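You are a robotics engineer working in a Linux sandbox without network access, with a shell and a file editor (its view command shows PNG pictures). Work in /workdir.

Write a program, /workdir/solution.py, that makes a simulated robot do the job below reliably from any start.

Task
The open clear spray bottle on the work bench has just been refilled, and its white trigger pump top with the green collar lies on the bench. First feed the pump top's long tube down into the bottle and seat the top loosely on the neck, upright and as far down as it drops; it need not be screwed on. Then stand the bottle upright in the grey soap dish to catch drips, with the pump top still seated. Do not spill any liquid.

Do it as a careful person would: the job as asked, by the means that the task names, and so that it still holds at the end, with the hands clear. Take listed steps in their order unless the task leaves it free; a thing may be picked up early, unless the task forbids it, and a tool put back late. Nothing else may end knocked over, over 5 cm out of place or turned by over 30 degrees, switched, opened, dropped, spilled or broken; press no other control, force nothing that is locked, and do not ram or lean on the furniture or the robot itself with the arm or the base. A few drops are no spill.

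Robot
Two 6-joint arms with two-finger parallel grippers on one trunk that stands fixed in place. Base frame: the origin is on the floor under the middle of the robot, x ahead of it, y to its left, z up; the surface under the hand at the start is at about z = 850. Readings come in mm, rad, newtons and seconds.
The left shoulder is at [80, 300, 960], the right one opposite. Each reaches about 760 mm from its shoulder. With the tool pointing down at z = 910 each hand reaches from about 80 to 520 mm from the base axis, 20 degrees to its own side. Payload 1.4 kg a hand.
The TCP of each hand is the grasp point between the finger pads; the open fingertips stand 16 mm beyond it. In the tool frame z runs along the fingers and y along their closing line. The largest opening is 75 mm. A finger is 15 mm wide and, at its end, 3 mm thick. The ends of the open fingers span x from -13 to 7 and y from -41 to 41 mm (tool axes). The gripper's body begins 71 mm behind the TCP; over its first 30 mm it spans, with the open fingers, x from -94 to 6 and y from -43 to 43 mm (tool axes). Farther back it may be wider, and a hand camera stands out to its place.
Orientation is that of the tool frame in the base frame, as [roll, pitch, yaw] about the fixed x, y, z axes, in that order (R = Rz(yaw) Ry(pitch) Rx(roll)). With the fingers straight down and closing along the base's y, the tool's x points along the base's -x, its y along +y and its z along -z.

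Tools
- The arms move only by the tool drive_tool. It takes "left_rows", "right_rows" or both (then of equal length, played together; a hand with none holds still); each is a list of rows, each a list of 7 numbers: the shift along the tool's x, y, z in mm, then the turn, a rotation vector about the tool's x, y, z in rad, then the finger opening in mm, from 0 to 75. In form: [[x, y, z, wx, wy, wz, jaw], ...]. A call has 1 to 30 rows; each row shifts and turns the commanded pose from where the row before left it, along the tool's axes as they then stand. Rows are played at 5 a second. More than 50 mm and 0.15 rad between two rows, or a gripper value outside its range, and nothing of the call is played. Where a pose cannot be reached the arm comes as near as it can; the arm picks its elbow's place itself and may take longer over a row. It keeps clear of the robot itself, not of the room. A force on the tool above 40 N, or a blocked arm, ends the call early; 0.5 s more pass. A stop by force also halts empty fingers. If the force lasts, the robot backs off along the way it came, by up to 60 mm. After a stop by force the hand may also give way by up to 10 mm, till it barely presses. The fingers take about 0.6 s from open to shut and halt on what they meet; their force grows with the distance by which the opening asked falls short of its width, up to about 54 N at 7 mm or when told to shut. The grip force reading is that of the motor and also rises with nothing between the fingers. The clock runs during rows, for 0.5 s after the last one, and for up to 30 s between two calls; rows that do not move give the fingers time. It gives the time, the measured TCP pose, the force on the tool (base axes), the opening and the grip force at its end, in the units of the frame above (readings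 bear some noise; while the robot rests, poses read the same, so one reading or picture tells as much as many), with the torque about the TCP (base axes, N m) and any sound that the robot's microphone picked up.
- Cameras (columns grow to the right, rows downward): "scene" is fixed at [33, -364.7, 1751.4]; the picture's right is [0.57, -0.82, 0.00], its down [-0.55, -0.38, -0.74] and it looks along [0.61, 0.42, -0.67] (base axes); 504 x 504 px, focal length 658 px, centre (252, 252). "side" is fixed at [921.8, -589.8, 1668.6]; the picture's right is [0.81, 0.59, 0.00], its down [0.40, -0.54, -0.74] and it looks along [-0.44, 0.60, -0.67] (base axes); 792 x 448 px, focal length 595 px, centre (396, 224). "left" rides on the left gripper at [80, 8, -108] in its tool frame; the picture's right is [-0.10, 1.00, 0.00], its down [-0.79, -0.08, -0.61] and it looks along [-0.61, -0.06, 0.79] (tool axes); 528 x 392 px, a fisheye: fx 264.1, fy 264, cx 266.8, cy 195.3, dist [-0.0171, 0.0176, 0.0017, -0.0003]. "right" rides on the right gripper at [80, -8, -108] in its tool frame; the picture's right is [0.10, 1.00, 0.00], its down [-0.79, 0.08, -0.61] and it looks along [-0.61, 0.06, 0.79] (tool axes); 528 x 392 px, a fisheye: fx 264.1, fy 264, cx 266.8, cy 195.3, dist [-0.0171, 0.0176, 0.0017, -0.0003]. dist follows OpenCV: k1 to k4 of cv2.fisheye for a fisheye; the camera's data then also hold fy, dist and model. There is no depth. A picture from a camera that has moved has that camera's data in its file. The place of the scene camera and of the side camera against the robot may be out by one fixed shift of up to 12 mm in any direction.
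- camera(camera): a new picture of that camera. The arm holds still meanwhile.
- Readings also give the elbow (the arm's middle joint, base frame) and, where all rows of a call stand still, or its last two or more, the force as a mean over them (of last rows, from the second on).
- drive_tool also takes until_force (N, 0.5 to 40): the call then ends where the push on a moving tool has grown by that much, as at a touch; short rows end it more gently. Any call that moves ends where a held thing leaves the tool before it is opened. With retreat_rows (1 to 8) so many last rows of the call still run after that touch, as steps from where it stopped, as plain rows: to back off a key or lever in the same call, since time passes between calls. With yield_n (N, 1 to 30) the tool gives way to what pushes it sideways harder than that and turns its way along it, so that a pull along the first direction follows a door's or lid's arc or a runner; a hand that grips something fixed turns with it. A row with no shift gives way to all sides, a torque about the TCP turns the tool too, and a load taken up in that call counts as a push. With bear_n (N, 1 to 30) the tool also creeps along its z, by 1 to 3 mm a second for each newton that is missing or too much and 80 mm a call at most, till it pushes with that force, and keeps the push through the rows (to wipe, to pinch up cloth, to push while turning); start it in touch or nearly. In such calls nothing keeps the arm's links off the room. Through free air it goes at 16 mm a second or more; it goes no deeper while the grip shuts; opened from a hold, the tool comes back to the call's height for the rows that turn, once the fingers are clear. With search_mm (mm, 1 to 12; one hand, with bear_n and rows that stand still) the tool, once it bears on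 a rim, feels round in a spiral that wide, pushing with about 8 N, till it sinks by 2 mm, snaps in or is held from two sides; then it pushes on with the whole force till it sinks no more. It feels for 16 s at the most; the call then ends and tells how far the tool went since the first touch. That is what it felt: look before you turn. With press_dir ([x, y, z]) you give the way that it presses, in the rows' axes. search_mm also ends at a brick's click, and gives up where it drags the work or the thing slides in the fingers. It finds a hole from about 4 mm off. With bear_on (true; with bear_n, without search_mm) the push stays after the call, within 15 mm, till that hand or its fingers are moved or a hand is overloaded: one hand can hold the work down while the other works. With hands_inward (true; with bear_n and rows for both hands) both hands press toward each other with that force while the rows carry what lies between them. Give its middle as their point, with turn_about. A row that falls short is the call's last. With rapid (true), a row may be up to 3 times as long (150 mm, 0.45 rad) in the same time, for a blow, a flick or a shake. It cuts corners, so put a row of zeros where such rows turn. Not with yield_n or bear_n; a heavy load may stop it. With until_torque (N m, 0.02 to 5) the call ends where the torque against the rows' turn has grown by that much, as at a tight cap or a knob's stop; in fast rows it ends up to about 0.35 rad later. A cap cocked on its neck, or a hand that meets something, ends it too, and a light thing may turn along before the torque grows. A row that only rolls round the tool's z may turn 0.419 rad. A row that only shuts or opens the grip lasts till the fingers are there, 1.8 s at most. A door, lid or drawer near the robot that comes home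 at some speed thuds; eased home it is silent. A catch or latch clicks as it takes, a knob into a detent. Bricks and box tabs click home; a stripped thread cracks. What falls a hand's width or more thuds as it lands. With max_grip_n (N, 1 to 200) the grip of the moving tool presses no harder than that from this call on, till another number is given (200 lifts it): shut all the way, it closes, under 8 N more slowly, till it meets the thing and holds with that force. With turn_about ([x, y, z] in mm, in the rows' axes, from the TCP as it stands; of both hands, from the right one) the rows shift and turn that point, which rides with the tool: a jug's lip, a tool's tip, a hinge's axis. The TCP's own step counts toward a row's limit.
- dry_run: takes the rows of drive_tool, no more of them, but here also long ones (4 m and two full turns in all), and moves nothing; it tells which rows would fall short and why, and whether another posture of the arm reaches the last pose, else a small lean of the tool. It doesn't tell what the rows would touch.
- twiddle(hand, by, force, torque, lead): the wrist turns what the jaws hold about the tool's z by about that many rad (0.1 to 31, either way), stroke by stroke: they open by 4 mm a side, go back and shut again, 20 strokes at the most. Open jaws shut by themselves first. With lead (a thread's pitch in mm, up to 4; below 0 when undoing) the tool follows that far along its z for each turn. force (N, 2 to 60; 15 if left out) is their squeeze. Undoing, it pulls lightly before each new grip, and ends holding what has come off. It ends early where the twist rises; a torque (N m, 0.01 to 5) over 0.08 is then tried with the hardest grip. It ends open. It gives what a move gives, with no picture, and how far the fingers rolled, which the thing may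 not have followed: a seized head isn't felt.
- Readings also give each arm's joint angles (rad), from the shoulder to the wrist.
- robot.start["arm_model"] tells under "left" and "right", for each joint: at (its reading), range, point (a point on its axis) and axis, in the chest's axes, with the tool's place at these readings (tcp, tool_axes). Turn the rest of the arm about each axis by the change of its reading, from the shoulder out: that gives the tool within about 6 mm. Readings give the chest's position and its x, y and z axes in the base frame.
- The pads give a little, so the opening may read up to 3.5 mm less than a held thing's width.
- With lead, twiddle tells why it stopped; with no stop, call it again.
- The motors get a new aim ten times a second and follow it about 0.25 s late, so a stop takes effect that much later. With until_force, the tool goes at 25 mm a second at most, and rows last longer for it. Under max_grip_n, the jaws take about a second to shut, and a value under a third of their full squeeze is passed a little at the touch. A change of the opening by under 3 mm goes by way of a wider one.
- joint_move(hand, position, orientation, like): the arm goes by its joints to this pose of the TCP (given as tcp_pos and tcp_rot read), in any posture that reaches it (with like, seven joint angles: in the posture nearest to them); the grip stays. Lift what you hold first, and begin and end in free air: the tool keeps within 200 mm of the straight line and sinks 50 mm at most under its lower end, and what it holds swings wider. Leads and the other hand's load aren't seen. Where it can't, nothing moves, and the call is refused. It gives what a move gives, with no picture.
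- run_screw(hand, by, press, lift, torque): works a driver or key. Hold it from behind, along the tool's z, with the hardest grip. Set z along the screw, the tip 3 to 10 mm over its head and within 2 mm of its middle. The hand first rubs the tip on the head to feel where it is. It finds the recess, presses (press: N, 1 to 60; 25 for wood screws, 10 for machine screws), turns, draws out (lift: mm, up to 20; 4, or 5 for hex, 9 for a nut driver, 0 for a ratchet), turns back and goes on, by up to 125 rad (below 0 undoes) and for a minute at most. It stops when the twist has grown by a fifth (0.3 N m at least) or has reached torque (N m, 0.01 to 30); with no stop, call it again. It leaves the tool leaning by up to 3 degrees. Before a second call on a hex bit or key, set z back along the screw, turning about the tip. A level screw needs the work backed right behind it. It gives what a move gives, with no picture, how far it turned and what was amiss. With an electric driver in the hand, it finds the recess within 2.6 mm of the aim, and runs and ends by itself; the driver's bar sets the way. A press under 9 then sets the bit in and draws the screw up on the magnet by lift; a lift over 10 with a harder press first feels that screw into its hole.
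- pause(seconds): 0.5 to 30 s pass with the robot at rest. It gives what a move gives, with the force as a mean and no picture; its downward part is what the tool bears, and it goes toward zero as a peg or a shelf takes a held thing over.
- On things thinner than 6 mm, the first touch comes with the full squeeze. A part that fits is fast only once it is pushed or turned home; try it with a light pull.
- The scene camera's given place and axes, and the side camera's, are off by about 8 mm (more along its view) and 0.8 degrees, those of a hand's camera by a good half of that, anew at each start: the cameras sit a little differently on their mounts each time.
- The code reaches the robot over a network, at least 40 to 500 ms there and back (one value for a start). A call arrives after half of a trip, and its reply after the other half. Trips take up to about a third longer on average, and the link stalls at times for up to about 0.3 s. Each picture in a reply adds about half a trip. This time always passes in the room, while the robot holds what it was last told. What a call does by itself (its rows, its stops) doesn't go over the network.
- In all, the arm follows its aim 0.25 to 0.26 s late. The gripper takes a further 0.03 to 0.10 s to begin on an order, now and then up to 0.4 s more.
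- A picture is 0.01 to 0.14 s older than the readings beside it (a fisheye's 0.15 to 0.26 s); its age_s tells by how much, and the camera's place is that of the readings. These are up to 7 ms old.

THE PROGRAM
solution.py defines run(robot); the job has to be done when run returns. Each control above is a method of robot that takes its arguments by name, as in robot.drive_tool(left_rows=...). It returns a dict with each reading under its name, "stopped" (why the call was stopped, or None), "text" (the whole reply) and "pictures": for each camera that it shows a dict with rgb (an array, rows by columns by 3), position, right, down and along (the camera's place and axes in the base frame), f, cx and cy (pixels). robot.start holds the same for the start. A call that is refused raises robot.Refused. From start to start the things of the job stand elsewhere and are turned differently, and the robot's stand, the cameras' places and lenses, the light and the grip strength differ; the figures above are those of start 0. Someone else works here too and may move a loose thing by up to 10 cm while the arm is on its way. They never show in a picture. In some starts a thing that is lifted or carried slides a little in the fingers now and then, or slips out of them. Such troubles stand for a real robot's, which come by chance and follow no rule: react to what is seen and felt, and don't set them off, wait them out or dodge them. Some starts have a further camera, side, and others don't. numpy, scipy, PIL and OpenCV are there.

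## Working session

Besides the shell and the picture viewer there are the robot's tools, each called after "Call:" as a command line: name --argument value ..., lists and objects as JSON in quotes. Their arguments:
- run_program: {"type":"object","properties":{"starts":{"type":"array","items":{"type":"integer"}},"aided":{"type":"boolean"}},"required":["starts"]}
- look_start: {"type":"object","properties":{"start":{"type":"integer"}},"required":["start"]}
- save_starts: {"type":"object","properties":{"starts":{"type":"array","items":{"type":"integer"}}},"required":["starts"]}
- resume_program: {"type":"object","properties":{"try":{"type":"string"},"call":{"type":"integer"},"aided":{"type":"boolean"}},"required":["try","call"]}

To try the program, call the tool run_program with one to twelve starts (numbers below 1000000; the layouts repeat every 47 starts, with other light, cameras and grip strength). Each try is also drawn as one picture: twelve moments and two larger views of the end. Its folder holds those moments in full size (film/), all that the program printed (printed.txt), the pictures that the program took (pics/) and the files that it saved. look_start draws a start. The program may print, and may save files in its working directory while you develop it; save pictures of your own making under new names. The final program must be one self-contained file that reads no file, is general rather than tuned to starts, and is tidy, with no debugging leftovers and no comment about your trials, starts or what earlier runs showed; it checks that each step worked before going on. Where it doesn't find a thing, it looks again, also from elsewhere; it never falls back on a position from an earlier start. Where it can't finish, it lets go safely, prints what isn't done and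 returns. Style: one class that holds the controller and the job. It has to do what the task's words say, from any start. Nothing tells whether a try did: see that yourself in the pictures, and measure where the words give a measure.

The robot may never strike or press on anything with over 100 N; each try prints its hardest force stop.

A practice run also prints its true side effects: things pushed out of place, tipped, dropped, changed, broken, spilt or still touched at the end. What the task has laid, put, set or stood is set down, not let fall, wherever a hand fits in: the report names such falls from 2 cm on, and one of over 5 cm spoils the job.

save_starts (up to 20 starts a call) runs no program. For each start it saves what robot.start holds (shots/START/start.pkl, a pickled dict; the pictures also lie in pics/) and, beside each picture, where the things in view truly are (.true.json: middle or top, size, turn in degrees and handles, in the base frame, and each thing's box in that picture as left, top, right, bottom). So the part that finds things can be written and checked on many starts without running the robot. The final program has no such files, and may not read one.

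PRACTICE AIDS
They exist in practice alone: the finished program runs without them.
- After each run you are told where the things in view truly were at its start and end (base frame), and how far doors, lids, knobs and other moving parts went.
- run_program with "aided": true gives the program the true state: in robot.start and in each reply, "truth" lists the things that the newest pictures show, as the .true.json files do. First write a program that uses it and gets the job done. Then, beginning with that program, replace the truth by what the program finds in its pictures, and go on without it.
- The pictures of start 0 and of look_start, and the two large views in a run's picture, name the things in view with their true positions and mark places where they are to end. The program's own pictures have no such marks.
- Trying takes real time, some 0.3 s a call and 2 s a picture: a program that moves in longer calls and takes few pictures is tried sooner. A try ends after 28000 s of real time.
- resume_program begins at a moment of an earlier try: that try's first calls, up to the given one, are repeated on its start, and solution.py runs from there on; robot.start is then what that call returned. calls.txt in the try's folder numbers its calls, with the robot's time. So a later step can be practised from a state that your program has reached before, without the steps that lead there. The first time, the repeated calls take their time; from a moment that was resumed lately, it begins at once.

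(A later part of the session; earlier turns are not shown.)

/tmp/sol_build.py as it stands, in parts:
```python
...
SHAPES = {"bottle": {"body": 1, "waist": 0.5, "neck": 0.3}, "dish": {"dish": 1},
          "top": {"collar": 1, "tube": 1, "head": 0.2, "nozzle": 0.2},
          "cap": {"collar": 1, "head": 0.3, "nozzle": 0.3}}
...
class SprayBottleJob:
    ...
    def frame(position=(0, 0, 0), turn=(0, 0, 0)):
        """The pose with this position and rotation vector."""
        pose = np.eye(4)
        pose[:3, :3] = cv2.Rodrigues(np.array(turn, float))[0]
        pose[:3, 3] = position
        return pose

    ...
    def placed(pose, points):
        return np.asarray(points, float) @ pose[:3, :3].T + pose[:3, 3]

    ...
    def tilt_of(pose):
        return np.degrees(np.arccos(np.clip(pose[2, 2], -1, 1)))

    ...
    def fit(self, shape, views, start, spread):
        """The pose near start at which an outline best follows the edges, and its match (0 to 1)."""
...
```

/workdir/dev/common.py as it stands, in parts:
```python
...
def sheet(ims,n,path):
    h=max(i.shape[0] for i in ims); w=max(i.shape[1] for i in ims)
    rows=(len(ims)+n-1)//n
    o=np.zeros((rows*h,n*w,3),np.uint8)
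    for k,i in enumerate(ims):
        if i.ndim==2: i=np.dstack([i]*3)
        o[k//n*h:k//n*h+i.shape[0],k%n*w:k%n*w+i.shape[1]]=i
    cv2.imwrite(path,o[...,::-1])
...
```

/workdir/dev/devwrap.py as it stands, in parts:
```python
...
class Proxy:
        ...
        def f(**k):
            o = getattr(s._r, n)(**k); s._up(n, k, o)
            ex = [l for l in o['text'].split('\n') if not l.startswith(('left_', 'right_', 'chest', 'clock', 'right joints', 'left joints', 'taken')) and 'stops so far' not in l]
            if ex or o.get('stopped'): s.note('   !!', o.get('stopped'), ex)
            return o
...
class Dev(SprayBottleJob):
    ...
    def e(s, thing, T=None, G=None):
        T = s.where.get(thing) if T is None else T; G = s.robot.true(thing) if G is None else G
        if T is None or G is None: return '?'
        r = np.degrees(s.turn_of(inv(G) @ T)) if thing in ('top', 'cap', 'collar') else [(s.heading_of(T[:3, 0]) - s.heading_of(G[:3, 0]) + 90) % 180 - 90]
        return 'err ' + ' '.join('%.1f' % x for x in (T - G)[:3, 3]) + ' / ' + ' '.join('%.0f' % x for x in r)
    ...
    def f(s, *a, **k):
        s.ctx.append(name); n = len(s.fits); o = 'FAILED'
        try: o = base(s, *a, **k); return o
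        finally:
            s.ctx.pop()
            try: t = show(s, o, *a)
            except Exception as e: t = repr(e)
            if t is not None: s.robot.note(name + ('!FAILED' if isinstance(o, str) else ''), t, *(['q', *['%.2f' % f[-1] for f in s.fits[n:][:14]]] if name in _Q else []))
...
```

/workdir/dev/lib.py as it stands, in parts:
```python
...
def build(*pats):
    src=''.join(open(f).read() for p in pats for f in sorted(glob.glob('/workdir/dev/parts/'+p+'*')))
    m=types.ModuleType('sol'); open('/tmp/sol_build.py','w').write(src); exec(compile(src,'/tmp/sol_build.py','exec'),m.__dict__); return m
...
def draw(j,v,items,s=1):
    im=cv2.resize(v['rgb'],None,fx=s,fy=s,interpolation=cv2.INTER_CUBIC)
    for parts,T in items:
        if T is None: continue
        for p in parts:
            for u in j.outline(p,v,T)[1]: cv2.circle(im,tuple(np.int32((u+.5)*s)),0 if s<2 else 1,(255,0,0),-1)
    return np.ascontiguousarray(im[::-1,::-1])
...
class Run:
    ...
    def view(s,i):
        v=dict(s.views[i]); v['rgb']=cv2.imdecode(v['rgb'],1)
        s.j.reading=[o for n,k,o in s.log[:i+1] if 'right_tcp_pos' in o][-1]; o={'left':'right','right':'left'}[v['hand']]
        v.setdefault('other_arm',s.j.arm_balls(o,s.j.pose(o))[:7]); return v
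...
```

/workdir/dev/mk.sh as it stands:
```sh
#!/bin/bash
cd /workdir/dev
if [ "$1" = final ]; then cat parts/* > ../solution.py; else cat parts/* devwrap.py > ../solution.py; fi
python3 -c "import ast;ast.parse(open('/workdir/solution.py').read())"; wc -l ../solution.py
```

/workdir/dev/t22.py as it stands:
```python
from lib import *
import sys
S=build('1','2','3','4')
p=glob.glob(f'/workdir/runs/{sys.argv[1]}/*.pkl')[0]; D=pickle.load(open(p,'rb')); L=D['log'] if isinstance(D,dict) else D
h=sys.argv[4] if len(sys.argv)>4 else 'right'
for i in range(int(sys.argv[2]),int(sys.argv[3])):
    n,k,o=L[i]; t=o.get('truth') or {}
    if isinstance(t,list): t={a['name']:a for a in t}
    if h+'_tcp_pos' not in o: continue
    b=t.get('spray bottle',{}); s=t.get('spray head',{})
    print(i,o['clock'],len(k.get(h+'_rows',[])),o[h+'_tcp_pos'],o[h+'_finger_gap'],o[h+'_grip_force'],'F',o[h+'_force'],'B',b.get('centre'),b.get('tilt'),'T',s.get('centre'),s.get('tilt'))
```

```bash
cd /workdir/dev; cut -c1-150 ../runs/024_start32/dbg.txt | grep -v "^[0-9]* confirm \|map_clutter\|locate dish\|settle\|sight_neck"
```

```text
31 calibrate (np.int64(1725), {'left': array([-0.1,  0.1,  0.1, -0.5, -0.8, -2.1]), 'right': array([ 0.3,  0.1, -0.1,  0. , -1.6,  2.5])})
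42 locate bottle True [700.  -35.  847.1] err -1.0 1.0 -2.9 / 2 q 0.82 0.82 0.76 0.59
42 locate_top True [ 460.5 -133.5  896.4] err -0.9 -0.4 -1.6 / -0 1 -3 depth -1.0 q 0.73 0.79
59 pick bottle right gap 40.2 [170.5   0.4  -6.3] [ 0.   0.  12.1] err 1.1 -1.2 -1.5 / 2
65 lift 15.0 err 1.3 0.3 -0.7 / 2
67 check_hold [168.8   0.2  -8.4] [ 0.1  1.8 10.7] err -0.8 0.0 1.0 / 1  q 0.69
70 lift 15.0 err 14.5 -9.0 53.3 / 11
72 check_hold!FAILED [212.7   6.6  -9.6] [1.5 6.7 0.6] err 14.8 -5.8 9.0 / 0  q 0.24 0.26 0.75
72 carry_bottle!FAILED err 14.8 -5.8 9.0 / 0 TRUE bottle [576.  13. 849.] tilt 6 top-b [-114.6 -146.1   49.1] tilt 79
72 advance!FAILED FAILED t=120.5
80 recover False
84 lift 15.0 err 17.3 -5.2 9.9 / 0
86 check_hold [178.6   3.2  -8.4] [ 0.8  0.8 11.6] err 16.4 -5.5 3.1 / -0  q 0.71
88 lift 15.0 err 3.9 -1.4 0.7 / -0
90 check_hold [179.5   2.6  -7.7] [ 0.7  0.7 10.1] err 4.6 -0.8 -0.2 / -2  q 0.72
91 carry_bottle err 3.1 -2.3 -1.0 / -2 TRUE bottle [555.   4. 869.] tilt 1 top-b [ -93.6 -137.1   29.1] tilt 79
93 lower -1.4 TRUE bottle [557.   1. 850.] tilt 1 top-b [ -95.6 -134.1   48.1] tilt 79
96 release TRUE bottle [560.   2. 850.] tilt 0 top-b [ -98.6 -135.1   48.1] tilt 79
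96 advance False t=162.3
107 locate bottle True [559.1   1.5 847.9] err -0.9 -0.5 -2.1 / -1 q 0.80
107 locate_top True [ 460.6 -133.5  896.5] err -0.8 -0.4 -1.6 / 0 0 -2 depth -1.0 q 0.79 0.78
107 plan_feeding right [16.  31.1 13. ]
123 pick top right gap 31.2 [  1.   -0.1 -11.7] [  0.9  -7.6 -12. ] err 0.8 -0.2 -1.7 / -0 -0 -3
126 lift 110 err 2.4 1.6 -5.2 / 14 -53 1
128 check_hold [ -4.7  -1.4 -10.7] [ -7.3  46.7 -12.6] err 1.4 -4.1 -6.1 / 0 0 0  q 0.29 0.35 0.31 0.35 0.23 0.44 0.23 0.60 0.31 0.59 0.09 0.36 0.19
130 lift 110 err 1.7 -4.1 -6.3 / 1 0 0
133 lower -2.0 TRUE bottle [560.   2. 850.] tilt 0 top-b [ -62.3 -203.6   48.1] tilt 79
141 release TRUE bottle [560.   2. 850.] tilt 0 top-b [-102.3 -149.8   55.9] tilt 172
141 advance!FAILED FAILED t=250.5
141 recover False
152 locate bottle True [559.2   2.  847.9] err -0.8 -0.0 -2.1 / -1 q 0.78
152 locate_top True [ 458.4 -148.5  901.9] err 0.7 -0.8 -4.1 / 0 -0 -2 depth -1.0 q 0.75 0.48
165 pick top left gap 33.1 [-0.6 -0.9 -0.8] [114.1 114.   24.4] err -2.4 -0.4 0.8 / 1 -1 -0
168 lift 110 err -2.3 -0.2 1.5 / 1 -1 0
170 check_hold [-1.4 -0.6 -0.2] [111.7 115.5  24. ] err -1.6 -0.8 2.1 / 0 -1 -2  q 0.66
172 lift 110 err -0.8 0.1 2.3 / 0 -1 -2
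176 lower -0.2 TRUE bottle [560.   2. 850.] tilt 0 top-b [-60.5 179.4  17.9] tilt 96
179 release TRUE bottle [560.   2. 850.] tilt 0 top-b [-64.4 180.5  18.2] tilt 96
179 advance False t=324.2
190 locate bottle True [558.6   1.9 847.9] err -1.4 -0.1 -2.1 / -1 q 0.79
190 locate_top True [495.5 182.3 866. ] err -0.1 -0.2 -2.2 / 0 0 -1 depth -1.0 q 0.79 0.78
190 plan_feeding left [240.  -30.9   0. ]
205 pick top left gap 33.1 [-0.7  0.4  0.9] [-12.2  13.  -89.5] err 0.7 1.8 0.5 / -0 1 -1
207 lift 110 err 0.4 4.0 7.7 / 22 1 0
209 check_hold [-2.3  0.1  8.4] [-18.5  16.9 -84.1] err 0.6 1.2 0.5 / 15 -2 4  q 0.60 0.56 0.50 0.57 0.52 0.43 0.50 0.36 0.46 0.34 0.46 0.32 0.42
209 plan_feeding left [248.  -30.9   0. ]
215 check_hold [-0.3 -0.7 10.1] [-34.3  34.1 -84.7] err 2.6 0.6 -1.5 / -1 -1 5  q 0.46 0.43 0.41 0.59 0.40 0.37 0.34 0.36 0.36 0.27 0.53 0.25 0.54
215 advance!FAILED FAILED t=388.3
215 recover False
219 locate bottle True [556.9   2.4 850.2] err -3.1 0.4 0.2 / 2 q 0.84
221 locate bottle True [556.4   2.6 851.1] err -3.6 0.6 1.1 / -0 q 0.76
222 lift 110 err 0.4 1.0 -0.7 / -0 -0 8
224 check_hold [-2.6  0.  12.8] [-36.3  33.6 -91.5] err 3.5 -0.8 -1.4 / -1 1 2  q 0.68
226 lift 110 err 3.2 -1.1 -1.4 / -1 1 1
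232 lower 1.2 TRUE bottle [560.   2. 850.] tilt 0 top-b [-59.  178.9  19.8] tilt 99
239 lift 110 err 1.7 0.0 1.3 / 1 -4 -5
239 advance False t=436.4
243 locate bottle True [555.9   1.8 851.8] err -4.1 -0.2 1.8 / 0 q 0.82
245 locate bottle True [554.9   1.5 852.1] err -5.1 -0.5 2.1 / -0 q 0.77
246 lift 110 err 1.8 0.9 1.1 / 2 -1 -6
248 check_hold [1.2 0.3 4.8] [-13.2  15.1 -85.8] err 2.2 -0.3 -0.6 / -1 -0 -3  q 0.70
248 plan_feeding left [240.  -31.1   0. ]
253 check_hold [ 1.5 -0.7  5. ] [-13.4  16.  -83.3] err 2.5 0.3 0.0 / -0 -0 -2 tip [-5.2 -0.2 31.5] q 0.66
259 check_hold [ 2.5 -0.3  4.7] [-13.3  16.1 -82.9] err 2.9 1.5 -1.3 / -0 -0 -1 tip [-4.7 -3.  19.1] q 0.67
264 check_hold [ 1.9 -0.5  5.1] [-13.4  16.1 -83. ] err 3.4 2.1 -0.1 / -0 0 -2 tip [-5.9 -5.4 10. ] q 0.66
267 check_hold [ 2.2 -0.3  5. ] [-13.5  16.4 -82.6] err 2.9 1.2 -0.0 / -1 0 -1 tip [ -5.8  -4.1 -24.7] q 0.61 0.60 0.41 0.29 0.36 0.26 0.31 0.27 0.36 
271 check_hold [ 2.9 -0.3  4. ] [-13.3  16.4 -81.4] err 1.4 0.3 -1.7 / -1 0 -0  q 0.59 0.41 0.50 0.27 0.41 0.25 0.22 0.23 0.30 0.24 0.27 0.25 0.34
276 check_hold [ 2.8 -0.1  4.6] [-12.9  17.  -82. ] err 2.2 1.9 -0.9 / -1 1 0  q 0.56
292 seat_collar 208.9 TRUE bottle [559.   2. 850.] tilt 0 top-b [  4.9   0.5 249.5] tilt 2
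294 lift 259.5 err 0.8 1.3 -0.7 / 1 1 -4
308 seat_collar 224.9 TRUE bottle [560.   0. 850.] tilt 1 top-b [  0.6   0.2 233.7] tilt 1
311 release TRUE bottle [558.  -1. 850.] tilt 0 top-b [ -0.  -1. 233.] tilt 0
311 advance False t=552.8
322 locate bottle True [556.7  -1.2 848.7] err -1.3 -0.2 -1.3 / -1 q 0.80
326 locate_top True [ 557.1   -2.7 1080.7] err -0.9 -0.7 -2.3 / -1 0 -1 depth 223.0 q 0.51 0.56 0.54 0.70 0.69 0.49 0.56 0.56 0.50 0.11 0.56 0.70 0.70
339 pick bottle left gap 43.3 [168.2  -0.9 -37.1] [  8.8   7.3 102.1] err -0.5 1.2 -1.0 / -0
343 lift 15.0 err 0.2 1.2 0.2 / -1
345 check_hold [167.6  -3.9 -38.9] [  8.8   8.8 104.5] err -2.2 -0.4 0.4 / 2  q 0.63
348 lift 42.0 err 2.7 0.4 1.8 / 2
350 check_hold [168.3  -4.5 -38.9] [  8.7   8.5 106.4] err 2.6 -0.2 1.2 / 4  q 0.66
352 lift 42.0 err 2.4 1.9 4.1 / 2
354 check_hold [170.6  -4.4 -39.4] [  8.9   8.1 110.1] err 2.5 2.1 1.8 / 6  q 0.67
355 carry_bottle err 1.6 2.4 8.6 / 3 TRUE bottle [721. 101. 893.] tilt 2 top-b [ -4.9   0.5 235.6] tilt 2 in dish [-3.6 -0.4 43. ] -5
362 lower 10.3 TRUE bottle [722. 104. 858.] tilt 3 top-b [ -6.3  -1.7 235.4] tilt 3 in dish [-0.6  0.8  8. ] -4
362 advance!FAILED FAILED t=637.7
367 lift 42.0 err 0.3 1.8 8.1 / 3
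369 check_hold [176.2  -4.  -40.3] [  9.2   8.  109.8] err 0.8 1.9 2.5 / 3  q 0.63
371 lift 15.0 err -1.2 0.6 1.7 / 3
373 check_hold [176.9  -4.3 -42.6] [ 10.3   8.8 111.2] err -3.1 1.5 0.6 / 4  q 0.66
375 lift 15.0 err -0.4 -1.6 1.0 / 4
377 check_hold [179.   -3.5 -43.4] [ 10.5   8.6 111. ] err -0.5 -0.6 -1.2 / 3  q 0.61 0.62
378 carry_bottle err -2.0 -1.4 -1.5 / 3 TRUE bottle [560.   2. 865.] tilt 1 top-b [ -1.9  -2.  233.8] tilt 1
380 lower 1.7 TRUE bottle [560.   0. 853.] tilt 2 top-b [ -3.5  -0.2 233.8] tilt 2
383 release TRUE bottle [562.   1. 850.] tilt 0 top-b [ -0.3  -0.3 233.1] tilt 0
383 recover False
394 locate bottle True [560.6   1.1 848.1] err -1.4 0.1 -1.9 / 1 q 0.80
398 locate_top True [ 562.5    1.3 1081.6] err 0.7 0.6 -1.4 / -0 -1 -0 depth 221.4 q 0.48 0.48 0.52 0.68 0.59 0.59 0.55 0.57 0.49 0.46 0.53 0.62 0.69 
414 pick bottle left gap 43.7 [168.3  -0.5 -37.6] [  9.    7.6 101.6] err -1.4 0.4 -1.3 / -1
417 lift 15.0 err -0.2 1.0 0.7 / 0
419 check_hold [167.5  -2.9 -39.5] [  9.3   8.6 103.6] err -2.7 -0.8 0.2 / 2  q 0.63
422 lift 42.0 err 1.5 -0.7 1.1 / 2
424 check_hold [167.8  -4.4 -40.3] [  9.1   9.  105.9] err 0.2 -1.7 0.6 / 5  q 0.65
426 lift 42.0 err 1.8 2.4 1.4 / 5
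428 check_hold [168.7  -5.6 -40.7] [  8.8   8.9 107.9] err 0.7 1.9 0.4 / 7  q 0.66
429 carry_bottle err 2.0 3.6 1.3 / 7 TRUE bottle [722.  99. 900.] tilt 2 top-b [ -4.1   0.2 235.2] tilt 2 in dish [-4.5 -2.4 50. ] -10
435 lower 5.0 TRUE bottle [724. 106. 860.] tilt 2 top-b [ -5.    0.1 234.9] tilt 2 in dish [ 2.2  0.5 10. ] -8
438 release TRUE bottle [727. 105. 859.] tilt 0 top-b [ -0.1   0.3 234. ] tilt 0 in dish [ 3.3 -2.4  9. ] -8
438 advance False t=763.9
449 locate bottle True [727.4 105.1 855. ] err 0.4 0.1 -4.0 / -2 q 0.81
453 locate_top True [ 728.   103.9 1092.1] err 1.1 -1.4 -0.9 / 1 -0 -0 depth 217.9 q 0.46 0.40 0.44 0.65 0.64 0.43 0.40 0.44 0.45 0.44 0.42 0.65 0.65 
453 advance True t=790.4
```

```bash
cd /workdir; grep -H "^GRIP_FORCE" runs/*/solution.py | sed 's/_start[0-9]*//' | sort -u; grep -n "max_grip" dev/e*.py dev/base.py | cut -c1-160 | head; for s in 28 31; do echo == $s; grep -n "pick bottle\|lift \|FAILED\|recover" runs/024_start$s/dbg.txt | cut -d: -f2- | cut -c1-170; done
```

```text
runs/014/solution.py:GRIP_FORCE = 18.0
runs/015/solution.py:GRIP_FORCE = 18.0
runs/016/solution.py:GRIP_FORCE = 18.0
runs/017/solution.py:GRIP_FORCE = 18.0
runs/018/solution.py:GRIP_FORCE = 18.0
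runs/020/solution.py:GRIP_FORCE = 18.0
runs/021/solution.py:GRIP_FORCE = 18.0
runs/022/solution.py:GRIP_FORCE = 18.0
runs/023/solution.py:GRIP_FORCE = 18.0
runs/024/solution.py:GRIP_FORCE = 18.0
dev/e5.py:9:        j.travel(h,j.backed(G,70)); j.settle(h,G); j.jaw[h]=0; j.reading=r.drive_tool(right_rows=[[0]*7]*3,max_grip_n=force); t=rep(); g=j.gap(h)
== 28
57 pick bottle left gap 39.8 [172.1   2.1  -8. ] [  0.5  -0.2 162. ] err 0.2 0.9 -0.9 / -0
63 lift 15.0 err 12.0 -3.2 38.9 / -1
65 check_hold!FAILED [202.8  -0.8 -18.8] [  5.7   2.1 159.1] err 2.8 -2.7 7.5 / -4  q 0.43 0.66
65 carry_bottle!FAILED err 2.8 -2.7 7.5 / -4 TRUE bottle [694.   5. 850.] tilt 1 top-b [-223.6 -138.1   48.1] tilt 79
65 advance!FAILED FAILED t=105.3
72 recover False
76 lift 15.0 err 15.7 -8.9 12.8 / -5
80 lift 15.0 err 7.3 -2.4 5.2 / -7
117 lift 110 err -0.5 2.1 0.1 / -0 1 -7
206 pick bottle left gap 43.0 [176.3   1.7  -7. ] [  0.5  -0.2 108. ] err 0.7 0.4 -1.2 / -0
212 lift 15.0 err 1.6 -0.2 0.2 / 0
217 lift 42.0 err 1.2 0.6 1.1 / 1
221 lift 42.0 err 2.0 1.5 0.3 / 1
== 31
55 pick bottle right gap 41.5 [170.1  -0.3  -6.6] [ -0.1   0.3 -36. ] err 0.2 -2.0 -0.4 / -0
61 lift 15.0 err 2.1 -1.0 2.7 / 1
66 lift 15.0 err 5.1 4.0 6.6 / 2
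99 lift 110 err 1.3 -0.5 -2.8 / 9 -45 -2
103 lift 110 err 1.6 -4.3 -3.0 / 1 -0 -0
114 lift 110 err 6.3 -11.4 5.2 / -0 -1 -2
121 lift 110 err 10.0 5.9 10.0 / 0 -5 -1
204 pick bottle left gap 39.4 [172.8   1.   -6.3] [  0.    0.1 -12.1] err -1.4 -1.4 -0.1 / 1
207 lift 15.0 err -0.1 0.4 0.3 / 1
212 lift 42.0 err 34.2 2.7 43.6 / 1
214 check_hold!FAILED [207.7  -0.8 -13.8] [  0.3  -3.7 -10.1] err 28.1 -3.6 8.7 / 5  q 0.23 0.30 0.42 0.27
214 carry_bottle!FAILED err 28.1 -3.6 8.7 / 5 TRUE bottle [489. 125. 849.] tilt 4 top-b [  2.5   7.4 234.9] tilt 3
214 advance!FAILED FAILED t=347.5
220 recover False
222 lift 15.0 err 32.9 -6.3 14.3 / 5
224 check_hold!FAILED [185.8   3.7 -18.7] [  0.7   1.3 -10.7] err 20.7 -4.5 -5.3 / 7  q 0.31 0.49 0.43 0.20
224 carry_bottle!FAILED err 20.7 -4.5 -5.3 / 7 TRUE bottle [492. 123. 849.] tilt 5 top-b [ -0.   11.1 234.7] tilt 5
224 advance!FAILED FAILED t=364.2
230 recover True
233 lift 15.0 err 20.4 -3.2 -1.8 / 2
238 lift 42.0 err 15.6 -3.6 3.2 / -0
242 lift 42.0 err 4.0 -1.0 0.8 / -0
```

```bash
cd /workdir; cat dev/e5.py | cut -c1-260; grep -l "max_grip_n=force" runs/*/solution.py; for f in $(grep -l "max_grip_n=force" runs/*/solution.py); do head -30 $(dirname $f)/printed.txt | cut -c1-200; done; cat dev/mkresume.py; python3 dev/t22.py 024_start31 203 244 left 2>/dev/null | cut -c1-170 || true
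```

```text
def experiment(j):
    r=j.robot; j.prepare(); h='right'; j.where={'bottle':r.true('bottle'),'dish':r.true('dish')}
    def rep():
        b=r.t['spray bottle']; T=j.pose(h)
        return '%.1f/%.0f/%.0f/%.0f '%(j.gap(h),j.reading[h+'_grip_force'],b['centre'][2]-969,j.placed(inv(T),b['centre'])[0])
    j.travel(h,j.mirrored_look(h,SURVEY_LOOKS[1]))
    for force in (18,18,200,200,18,200):
        B=r.true('bottle'); j.where['bottle']=B; G=j.backed(j.aimed(j.placed(B,168*UP),j.bearing(h,B),5),-6)
        j.travel(h,j.backed(G,70)); j.settle(h,G); j.jaw[h]=0; j.reading=r.drive_tool(right_rows=[[0]*7]*3,max_grip_n=force); t=rep(); g=j.gap(h)
        try:
            j.bear(h,2.9); t+=rep()
            j.slide(h,j.raised(G,25),step=12); t+=rep()
            for d in (20,40,60,40,20,0):
                if abs(j.gap(h)-g)>4: break
                j.slide(h,j.shifted(G,(-d/2,d,25))); t+=rep()
            else: j.slide(h,j.raised(G,-5),step=5); t+=rep()
        except RuntimeError as e: r.note(e)
        r.note('TRIAL',force,t)
        j.bear(h,0); j.set_jaw(h,75); j.slide(h,j.backed(j.pose(h),70))
runs/013_start0/solution.py
runs/013_start141/solution.py
runs/013_start188/solution.py
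runs/013_start47/solution.py
runs/013_start94/solution.py
# mkresume.py RUN PICKCALL THING HAND : solution that resumes with the job's state as after that pick
from lib import *
import sys,zlib,base64,subprocess
S=build('1','2','3','4'); R=Run(S,sys.argv[1]); i=int(sys.argv[2]); th,h=sys.argv[3:5]; j=R.j
W={}
for f in R.fits:
    if max(f[2])<=i and f[-1]>.6: W['top' if f[1]=='cap' else f[1]]=f[5]
j.where=W; j.reading=R.log[i][2]; T=j.pose(h)
st=dict(R.state,where=W,holder=h,held=th,holds={p:np.linalg.inv(T)@W[p] for p in j.cargo(th)},grip=np.linalg.inv(W[th])@T,taken_from=W[th],jaw={k:0 if k==h else 75. for k in S.SIDE})
st['load']={k:sum(S.WEIGHT[p] for p in st['holds'])*(k==h) for k in S.SIDE}
subprocess.run('./mk.sh')
open('/workdir/solution.py','a').write(f'''
def experiment(j):
    import zlib,base64
    j.__dict__.update(_pickle.loads(zlib.decompress(base64.b64decode({base64.b64encode(zlib.compress(pickle.dumps(st)))!r}))))
    j.prepare=lambda:([j.renew_command(h) for h in SIDE],j.follow_hand(),j.attempt(j.place_{th}))
    j.run()
''')
203 330.6 2 [479.1, 118.2, 1018.4] 75.1 0.1 F [-2.4, 3.4, -0.4] B [470.0, 117.0, 969.0] 0 T [470.0, 117.0, 1003.0] 0
204 334.3 2 [479.9, 117.8, 1019.2] 39.4 15.5 F [-1.9, 2.6, 0.4] B [470.0, 117.0, 969.0] 0 T [470.0, 117.0, 1003.0] 0
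205 336.6 0 [479.8, 117.9, 1019.2] 39.4 15.6 F [-2.0, 2.0, 1.1] B [470.0, 117.0, 969.0] 0 T [470.0, 117.0, 1003.0] 0
206 338.4 4 [480.2, 118.5, 1020.1] 39.4 15.8 F [-1.1, 1.3, -5.9] B [470.0, 116.0, 969.0] 0 T [470.0, 117.0, 1004.0] 0
207 339.8 3 [480.5, 119.4, 1034.6] 39.4 15.9 F [-0.5, 0.1, -5.1] B [469.0, 116.0, 984.0] 0 T [470.0, 117.0, 1018.0] 0
210 343.8 7 [521.1, 139.1, 1054.2] 32.8 15.6 F [-3.6, 2.7, 0.6] B [488.0, 126.0, 970.0] 3 T [489.0, 128.0, 1004.0] 3
211 346.2 5 [521.6, 139.2, 1055.8] 31.9 17.0 F [-0.5, 0.4, -2.2] B [489.0, 126.0, 970.0] 4 T [490.0, 128.0, 1004.0] 4
212 347.5 2 [521.6, 139.1, 1061.1] 32.2 0.6 F [0.2, -0.9, -4.7] B [488.0, 125.0, 970.0] 4 T [489.0, 127.0, 1004.0] 4
215 351.0 4 [522.2, 138.2, 1065.4] 29.9 16.1 F [-0.5, 0.1, -0.2] B [491.0, 123.0, 970.0] 5 T [491.0, 126.0, 1004.0] 5
216 352.4 3 [522.1, 138.1, 1065.2] 29.9 16.0 F [0.3, -0.3, 0.1] B [491.0, 123.0, 970.0] 5 T [491.0, 126.0, 1004.0] 5
217 353.9 2 [522.3, 138.3, 1065.2] 49.9 0.0 F [0.0, 0.2, 1.1] B [492.0, 118.0, 970.0] 3 T [493.0, 120.0, 1004.0] 3
218 356.4 8 [508.0, 128.8, 1030.2] 49.9 0.1 F [0.5, -0.3, 2.6] B [492.0, 118.0, 970.0] 3 T [492.0, 120.0, 1004.0] 3
219 357.6 2 [506.9, 129.2, 1026.7] 49.9 0.3 F [-0.4, 0.0, 2.2] B [492.0, 119.0, 970.0] 3 T [492.0, 121.0, 1004.0] 3
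220 359.7 2 [506.7, 130.4, 1024.8] 39.4 17.2 F [1.3, -0.2, 1.9] B [492.0, 123.0, 970.0] 5 T [492.0, 127.0, 1004.0] 5
221 362.3 0 [506.6, 130.4, 1024.8] 39.1 16.1 F [0.7, -0.5, 1.1] B [492.0, 123.0, 970.0] 5 T [492.0, 127.0, 1004.0] 5
222 364.2 5 [506.9, 131.1, 1025.6] 39.1 16.8 F [0.1, -1.1, -4.0] B [492.0, 123.0, 970.0] 5 T [492.0, 127.0, 1004.0] 5
225 367.0 3 [506.0, 131.2, 1027.9] 39.1 16.4 F [0.8, -0.3, -5.2] B [491.0, 124.0, 972.0] 5 T [491.0, 127.0, 1006.0] 5
226 368.8 5 [506.1, 131.9, 1025.1] 39.1 16.3 F [-0.8, 0.0, 0.8] B [490.0, 124.0, 970.0] 5 T [491.0, 127.0, 1004.0] 5
227 370.3 2 [505.8, 131.3, 1025.6] 50.2 0.5 F [-0.4, 0.8, 0.8] B [489.0, 120.0, 970.0] 3 T [490.0, 122.0, 1004.0] 3
228 372.1 5 [500.4, 127.8, 1017.4] 50.2 0.6 F [1.2, 0.1, 2.3] B [489.0, 120.0, 970.0] 3 T [489.0, 122.0, 1004.0] 3
229 373.4 2 [499.0, 128.4, 1011.9] 50.2 0.2 F [1.2, -0.1, 2.6] B [489.0, 121.0, 970.0] 3 T [489.0, 123.0, 1004.0] 3
230 375.1 2 [498.9, 129.3, 1010.1] 43.8 15.0 F [0.9, -1.5, 1.3] B [488.0, 124.0, 970.0] 5 T [489.0, 127.0, 1004.0] 5
231 377.8 0 [498.9, 129.4, 1010.1] 43.5 14.9 F [1.4, 0.0, 2.0] B [488.0, 124.0, 970.0] 5 T [489.0, 127.0, 1004.0] 5
232 379.6 5 [499.3, 129.2, 1012.5] 41.5 16.0 F [-2.1, 1.3, 0.1] B [489.0, 124.0, 970.0] 4 T [489.0, 127.0, 1004.0] 4
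233 381.8 4 [499.1, 130.5, 1033.3] 41.2 16.0 F [-0.4, -0.1, -4.6] B [489.0, 125.0, 990.0] 4 T [489.0, 127.0, 1024.0] 4
236 385.2 6 [519.6, 142.7, 1029.9] 41.2 16.0 F [-3.7, 1.4, -2.3] B [513.0, 138.0, 987.0] 6 T [510.0, 140.0, 1021.0] 6
237 386.6 2 [519.4, 142.4, 1029.7] 41.2 16.3 F [0.4, 0.1, -1.7] B [513.0, 138.0, 987.0] 6 T [510.0, 140.0, 1021.0] 6
238 388.4 5 [519.5, 143.0, 1052.6] 41.2 16.0 F [-0.7, -1.5, -5.6] B [512.0, 138.0, 1009.0] 6 T [509.0, 140.0, 1044.0] 6
241 392.8 12 [652.6, 207.8, 1057.7] 40.9 16.1 F [-5.5, 0.9, -1.9] B [641.0, 205.0, 1014.0] 1 T [641.0, 206.0, 1049.0] 1
242 394.1 2 [653.1, 207.5, 1059.2] 40.9 15.1 F [1.1, -0.8, -2.5] B [641.0, 205.0, 1016.0] 1 T [641.0, 206.0, 1050.0] 1
```

```bash
cd /workdir; grep -h TRIAL runs/013_*/dbg.txt | cut -c1-220
```

```text
45 TRIAL 18 41.6/16/0/51 41.6/16/2/54 41.6/16/14/54 41.6/16/25/53 41.6/16/18/54 41.6/16/21/54 41.6/16/28/53 41.6/16/28/53 41.6/16/20/53 41.6/17/0/53 
62 TRIAL 18 41.6/16/0/51 41.6/16/1/53 41.6/16/15/54 41.6/16/28/54 41.6/16/17/54 41.6/16/23/54 41.6/16/33/53 41.6/16/24/52 41.6/16/23/53 41.6/16/0/52 
73 TRIAL 200 41.3/54/0/52 41.3/54/1/54 25.7/37/0/104 
88 TRIAL 200 40.8/54/0/52 40.8/54/1/54 40.8/54/16/55 40.8/54/26/55 40.8/54/19/55 40.8/54/21/55 40.8/54/30/53 40.8/54/28/53 40.8/54/21/54 40.8/54/0/54 
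104 TRIAL 18 41.0/15/0/51 40.8/14/1/53 40.8/14/17/55 40.8/14/22/54 40.8/14/19/54 40.8/14/22/54 40.8/15/33/54 40.8/14/27/52 40.8/15/21/53 40.8/14/0/53 
120 TRIAL 200 40.8/54/0/52 40.8/54/0/54 40.8/54/15/55 40.8/54/25/54 40.8/54/18/54 40.8/53/21/55 40.8/53/33/53 40.8/54/25/52 40.8/54/24/52 40.8/54/0/53 
46 TRIAL 18 41.5/16/0/52 41.5/16/1/53 41.5/15/17/55 41.5/16/20/54 41.5/16/21/55 41.5/16/20/54 41.5/15/30/53 41.5/16/26/52 41.5/16/21/53 41.5/16/0/53 
63 TRIAL 18 41.1/16/0/51 41.1/15/0/54 41.1/15/18/54 41.1/16/19/54 41.1/15/19/54 41.1/15/21/54 41.1/15/26/53 41.1/15/32/53 41.1/16/20/53 41.1/15/0/52 
79 TRIAL 200 41.1/54/0/51 41.1/54/0/54 40.8/54/16/54 40.8/54/22/54 40.8/54/18/54 40.8/54/21/54 40.8/54/30/52 40.8/54/25/52 40.8/54/22/52 40.8/53/0/53 
95 TRIAL 200 40.8/54/0/51 40.8/54/1/53 40.8/54/18/55 40.8/54/23/55 40.8/54/19/54 40.8/54/23/54 40.8/54/33/52 40.8/54/21/52 40.8/55/23/53 40.8/54/1/52 
113 TRIAL 18 42.5/15/0/50 41.1/16/0/54 41.1/15/16/54 41.1/15/19/54 41.1/16/20/53 41.1/16/21/54 41.1/15/28/53 41.1/15/28/53 41.1/15/20/52 41.1/16/0/52 
130 TRIAL 200 40.8/54/0/51 40.8/54/1/53 40.8/54/17/54 40.8/54/13/54 40.8/54/21/54 40.8/54/21/54 40.8/54/30/53 40.8/54/23/52 40.8/54/22/52 40.8/54/0/52 
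45 TRIAL 18 41.4/16/0/51 41.4/15/2/53 41.4/15/13/54 41.4/15/24/53 41.4/15/20/54 41.4/15/20/54 41.4/15/33/53 41.4/15/20/53 41.4/15/23/53 41.4/14/0/52 
63 TRIAL 18 41.4/17/0/51 41.4/16/1/53 41.4/16/17/54 41.4/16/24/54 41.4/16/21/54 41.4/16/21/54 41.4/16/33/52 41.4/16/22/53 41.4/16/22/53 41.4/17/0/53 
81 TRIAL 200 41.0/54/0/52 41.0/54/0/54 41.0/54/15/54 41.0/54/24/54 41.0/54/18/55 41.0/54/22/54 41.0/54/35/53 41.0/54/18/53 41.0/54/21/53 41.0/54/0/53 
97 TRIAL 200 41.0/54/0/51 41.0/53/2/53 40.7/53/14/54 40.7/53/26/53 40.7/53/16/54 40.7/53/24/54 40.7/52/35/53 40.7/53/24/53 40.7/52/21/53 40.7/53/0/53 
113 TRIAL 18 41.0/15/0/51 41.0/15/2/53 41.0/16/15/54 41.0/15/21/54 41.0/15/19/54 41.0/15/22/54 41.0/15/32/54 41.0/15/24/52 41.0/16/22/53 41.0/15/0/53 
128 TRIAL 200 40.7/54/0/52 40.7/54/2/53 40.7/54/14/54 40.7/54/32/53 40.7/54/16/54 40.7/54/20/54 40.7/54/26/53 40.7/54/30/52 40.7/54/20/53 40.7/54/0/53 
45 TRIAL 18 41.6/15/0/51 41.4/15/1/53 41.4/15/16/54 41.4/15/24/54 41.4/15/20/54 41.4/15/20/54 41.4/15/31/53 41.4/15/27/53 41.4/15/21/52 41.4/15/0/52 
61 TRIAL 18 41.4/15/0/51 41.4/15/1/53 41.4/15/19/54 41.4/15/19/53 41.4/15/21/54 41.4/15/21/54 41.4/15/34/53 41.4/15/25/52 40.9/18/20/54 40.9/18/1/53 
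78 TRIAL 200 40.7/55/0/51 40.7/54/0/54 40.7/54/15/54 40.7/53/24/54 40.7/54/17/54 40.7/54/22/54 40.7/54/31/53 40.7/54/23/52 40.7/54/22/53 40.7/54/0/53 
87 TRIAL 200 40.7/54/0/51 40.7/54/0/53 25.2/54/0/104 
103 TRIAL 18 40.9/14/0/51 40.9/15/0/54 40.9/14/17/54 40.9/15/20/53 40.9/14/17/54 40.9/15/19/54 40.9/16/29/53 40.9/15/26/53 40.9/15/22/52 40.9/14/0/53 
119 TRIAL 200 40.9/53/0/51 40.7/53/0/54 40.7/54/17/53 40.7/54/19/54 40.7/54/17/54 40.7/53/20/53 40.7/53/26/53 40.1/50/27/54 40.1/50/19/54 40.1/50/1/54 
44 TRIAL 18 41.3/16/0/52 41.3/16/2/54 41.3/16/13/55 41.3/15/23/54 41.3/15/19/54 41.3/16/20/54 41.3/16/37/53 41.3/15/20/53 41.3/16/25/53 41.3/16/0/53 
53 TRIAL 18 41.3/16/0/51 41.3/16/1/53 41.3/15/13/54 
69 TRIAL 200 41.0/53/0/51 41.0/53/1/53 41.0/53/18/54 40.3/54/0/85 40.3/54/0/85 40.3/54/0/84 40.3/54/0/83 40.3/54/0/83 40.3/54/0/83 40.3/54/0/81 
85 TRIAL 200 40.8/54/0/51 40.8/53/2/53 40.8/52/18/54 40.8/53/20/54 40.8/53/20/54 40.8/53/21/54 40.8/53/31/53 40.6/51/23/56 40.6/51/20/56 40.6/52/0/56 
101 TRIAL 18 41.0/16/0/51 40.8/16/0/54 40.8/16/15/54 40.8/16/24/54 40.8/15/22/54 40.8/15/20/54 40.8/15/26/54 40.8/16/29/53 40.8/16/22/53 40.8/16/0/53 
111 TRIAL 200 41.0/54/0/51 41.0/54/0/54 41.0/53/16/53 25.4/55/0/105 
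```

```bash
cd /workdir; for f in $(grep -l "slid down" runs/0{14,15,16,17,18,19,20,21,22,23}*/printed.txt); do d=$(dirname $f); echo == $d; grep -A4 "carry_bottle!FAILED" $d/dbg.txt | grep -v "advance\|^--\|locate dish" | cut -c1-150; done
```

```text
== runs/021_start12
213 carry_bottle!FAILED err 15.9 -2.8 9.3 / -13 TRUE bottle [636. 104. 852.] tilt 7 top-b [ 12.6   6.1 236.1] tilt 7
220 recover False
224 lift 15.0 err 16.2 -8.7 9.3 / -14
226 check_hold [180.   -0.2 -17.8] [  4.1   3.4 121.8] err 5.6 -3.0 -1.6 / -12  q 0.48 0.50 0.45 0.39
```

```bash
cd /workdir/dev; cat > t34.py <<'E'
from lib import *
S=build('1','2','3','4'); ims=[]
for name,i in (('024_start26',166),('024_start31',214),('024_start31',224),('024_start32',72),('024_start28',65),('021_start12',213),('024_start32',86),('024_start26',149)):
    R=Run(S,name); j=R.j; F=[f for f in R.fits if f[2][-1]==i and f[1]=='bottle']; V=[R.view(k) for k in F[0][2]]
    b=[o['truth']['spray bottle'] for n,k,o in R.log[:i+1] if 'spray bottle' in o['truth']][-1]
    print(name,i,'true',b['centre'],b['tilt'],b['foot_top_z'])
    for sp in ((3,3,5,2,2,2),(6,6,8,3,3,4),(12,12,8,4,4,6)):
        out=[]
        for s in (0,15,30,45,60):
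            T,q=j.fit('bottle',V,F[0][3]@j.frame(-s*S.UP),sp); out.append((q,s,T))
        q,s,T=max(out,key=lambda e:e[0])
        print('   ',sp,' '.join('%.2f'%e[0] for e in out),'err',(j.placed(T,119*S.UP)-b['centre']).round(0),'tilt %.0f'%j.tilt_of(T))
    ims+=[cv2.resize(draw(j,v,[(S.SHAPES['bottle'],T)]),None,fx=.7,fy=.7) for v in V]
sheet(ims,4,'/tmp/a.png')
E
python3 t34.py
```

```text
024_start26 166 true [606.0, 53.0, 972.0] 9 [846.0, 1099.0]
    (3, 3, 5, 2, 2, 2) 0.18 0.22 0.29 0.48 0.57 err [ 6. 16.  1.] tilt 5
    (6, 6, 8, 3, 3, 4) 0.17 0.44 0.46 0.69 0.69 err [6. 5. 6.] tilt 5
    (12, 12, 8, 4, 4, 6) 0.27 0.43 0.46 0.68 0.71 err [5. 2. 7.] tilt 7
024_start31 214 true [489.0, 125.0, 970.0] 4 [849.0, 1092.0]
    (3, 3, 5, 2, 2, 2) 0.23 0.29 0.37 0.29 0.13 err [14.  2.  4.] tilt 6
    (6, 6, 8, 3, 3, 4) 0.23 0.58 0.60 0.68 0.51 err [ 5.  1. -1.] tilt 2
    (12, 12, 8, 4, 4, 6) 0.63 0.67 0.62 0.70 0.62 err [ 3.  1. -1.] tilt 2
024_start31 224 true [492.0, 123.0, 970.0] 5 [849.0, 1091.0]
    (3, 3, 5, 2, 2, 2) 0.31 0.50 0.44 0.20 0.24 err [ 7.  2. -8.] tilt 7
    (6, 6, 8, 3, 3, 4) 0.48 0.52 0.49 0.21 0.26 err [ 3.  0. -5.] tilt 5
    (12, 12, 8, 4, 4, 6) 0.57 0.51 0.52 0.51 0.35 err [ 1. -0.  1.] tilt 4
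024_start32 72 true [576.0, 13.0, 970.0] 6 [849.0, 1092.0]
    (3, 3, 5, 2, 2, 2) 0.23 0.27 0.75 0.76 0.76 err [4. 1. 0.] tilt 7
    (6, 6, 8, 3, 3, 4) 0.24 0.77 0.77 0.77 0.76 err [2. 1. 5.] tilt 7
    (12, 12, 8, 4, 4, 6) 0.26 0.76 0.77 0.78 0.77 err [3. 1. 4.] tilt 7
024_start28 65 true [694.0, 5.0, 969.0] 1 [850.0, 1089.0]
    (3, 3, 5, 2, 2, 2) 0.47 0.67 0.81 0.80 0.78 err [ 4. -1.  2.] tilt 1
    (6, 6, 8, 3, 3, 4) 0.70 0.81 0.81 0.80 0.81 err [1. 0. 4.] tilt 1
    (12, 12, 8, 4, 4, 6) 0.79 0.80 0.81 0.81 0.81 err [1. 0. 3.] tilt 1
021_start12 213 true [636.0, 104.0, 975.0] 7 [852.0, 1098.0]
    (3, 3, 5, 2, 2, 2) 0.39 0.37 0.39 0.31 0.23 err [20.  3. 40.] tilt 1
    (6, 6, 8, 3, 3, 4) 0.40 0.41 0.48 0.45 0.35 err [12.  1.  5.] tilt 4
    (12, 12, 8, 4, 4, 6) 0.37 0.41 0.59 0.52 0.36 err [ 8. -1. -1.] tilt 6
024_start32 86 true [577.0, 15.0, 978.0] 7 [857.0, 1100.0]
    (3, 3, 5, 2, 2, 2) 0.72 0.72 0.66 0.53 0.33 err [ 4. -1. -3.] tilt 7
    (6, 6, 8, 3, 3, 4) 0.71 0.72 0.68 0.59 0.34 err [ 3. -1. -2.] tilt 7
    (12, 12, 8, 4, 4, 6) 0.71 0.71 0.68 0.53 0.43 err [ 3. -1. -2.] tilt 7
024_start26 149 true [600.0, -114.0, 978.0] 0 [859.0, 1097.0]
    (3, 3, 5, 2, 2, 2) 0.43 0.42 0.34 0.27 0.29 err [-2.  0.  0.] tilt 2
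    (6, 6, 8, 3, 3, 4) 0.44 0.46 0.38 0.32 0.25 err [-1. -0. -2.] tilt 4
    (12, 12, 8, 4, 4, 6) 0.44 0.45 0.27 0.30 0.34 err [-1. -1. -2.] tilt 4
```

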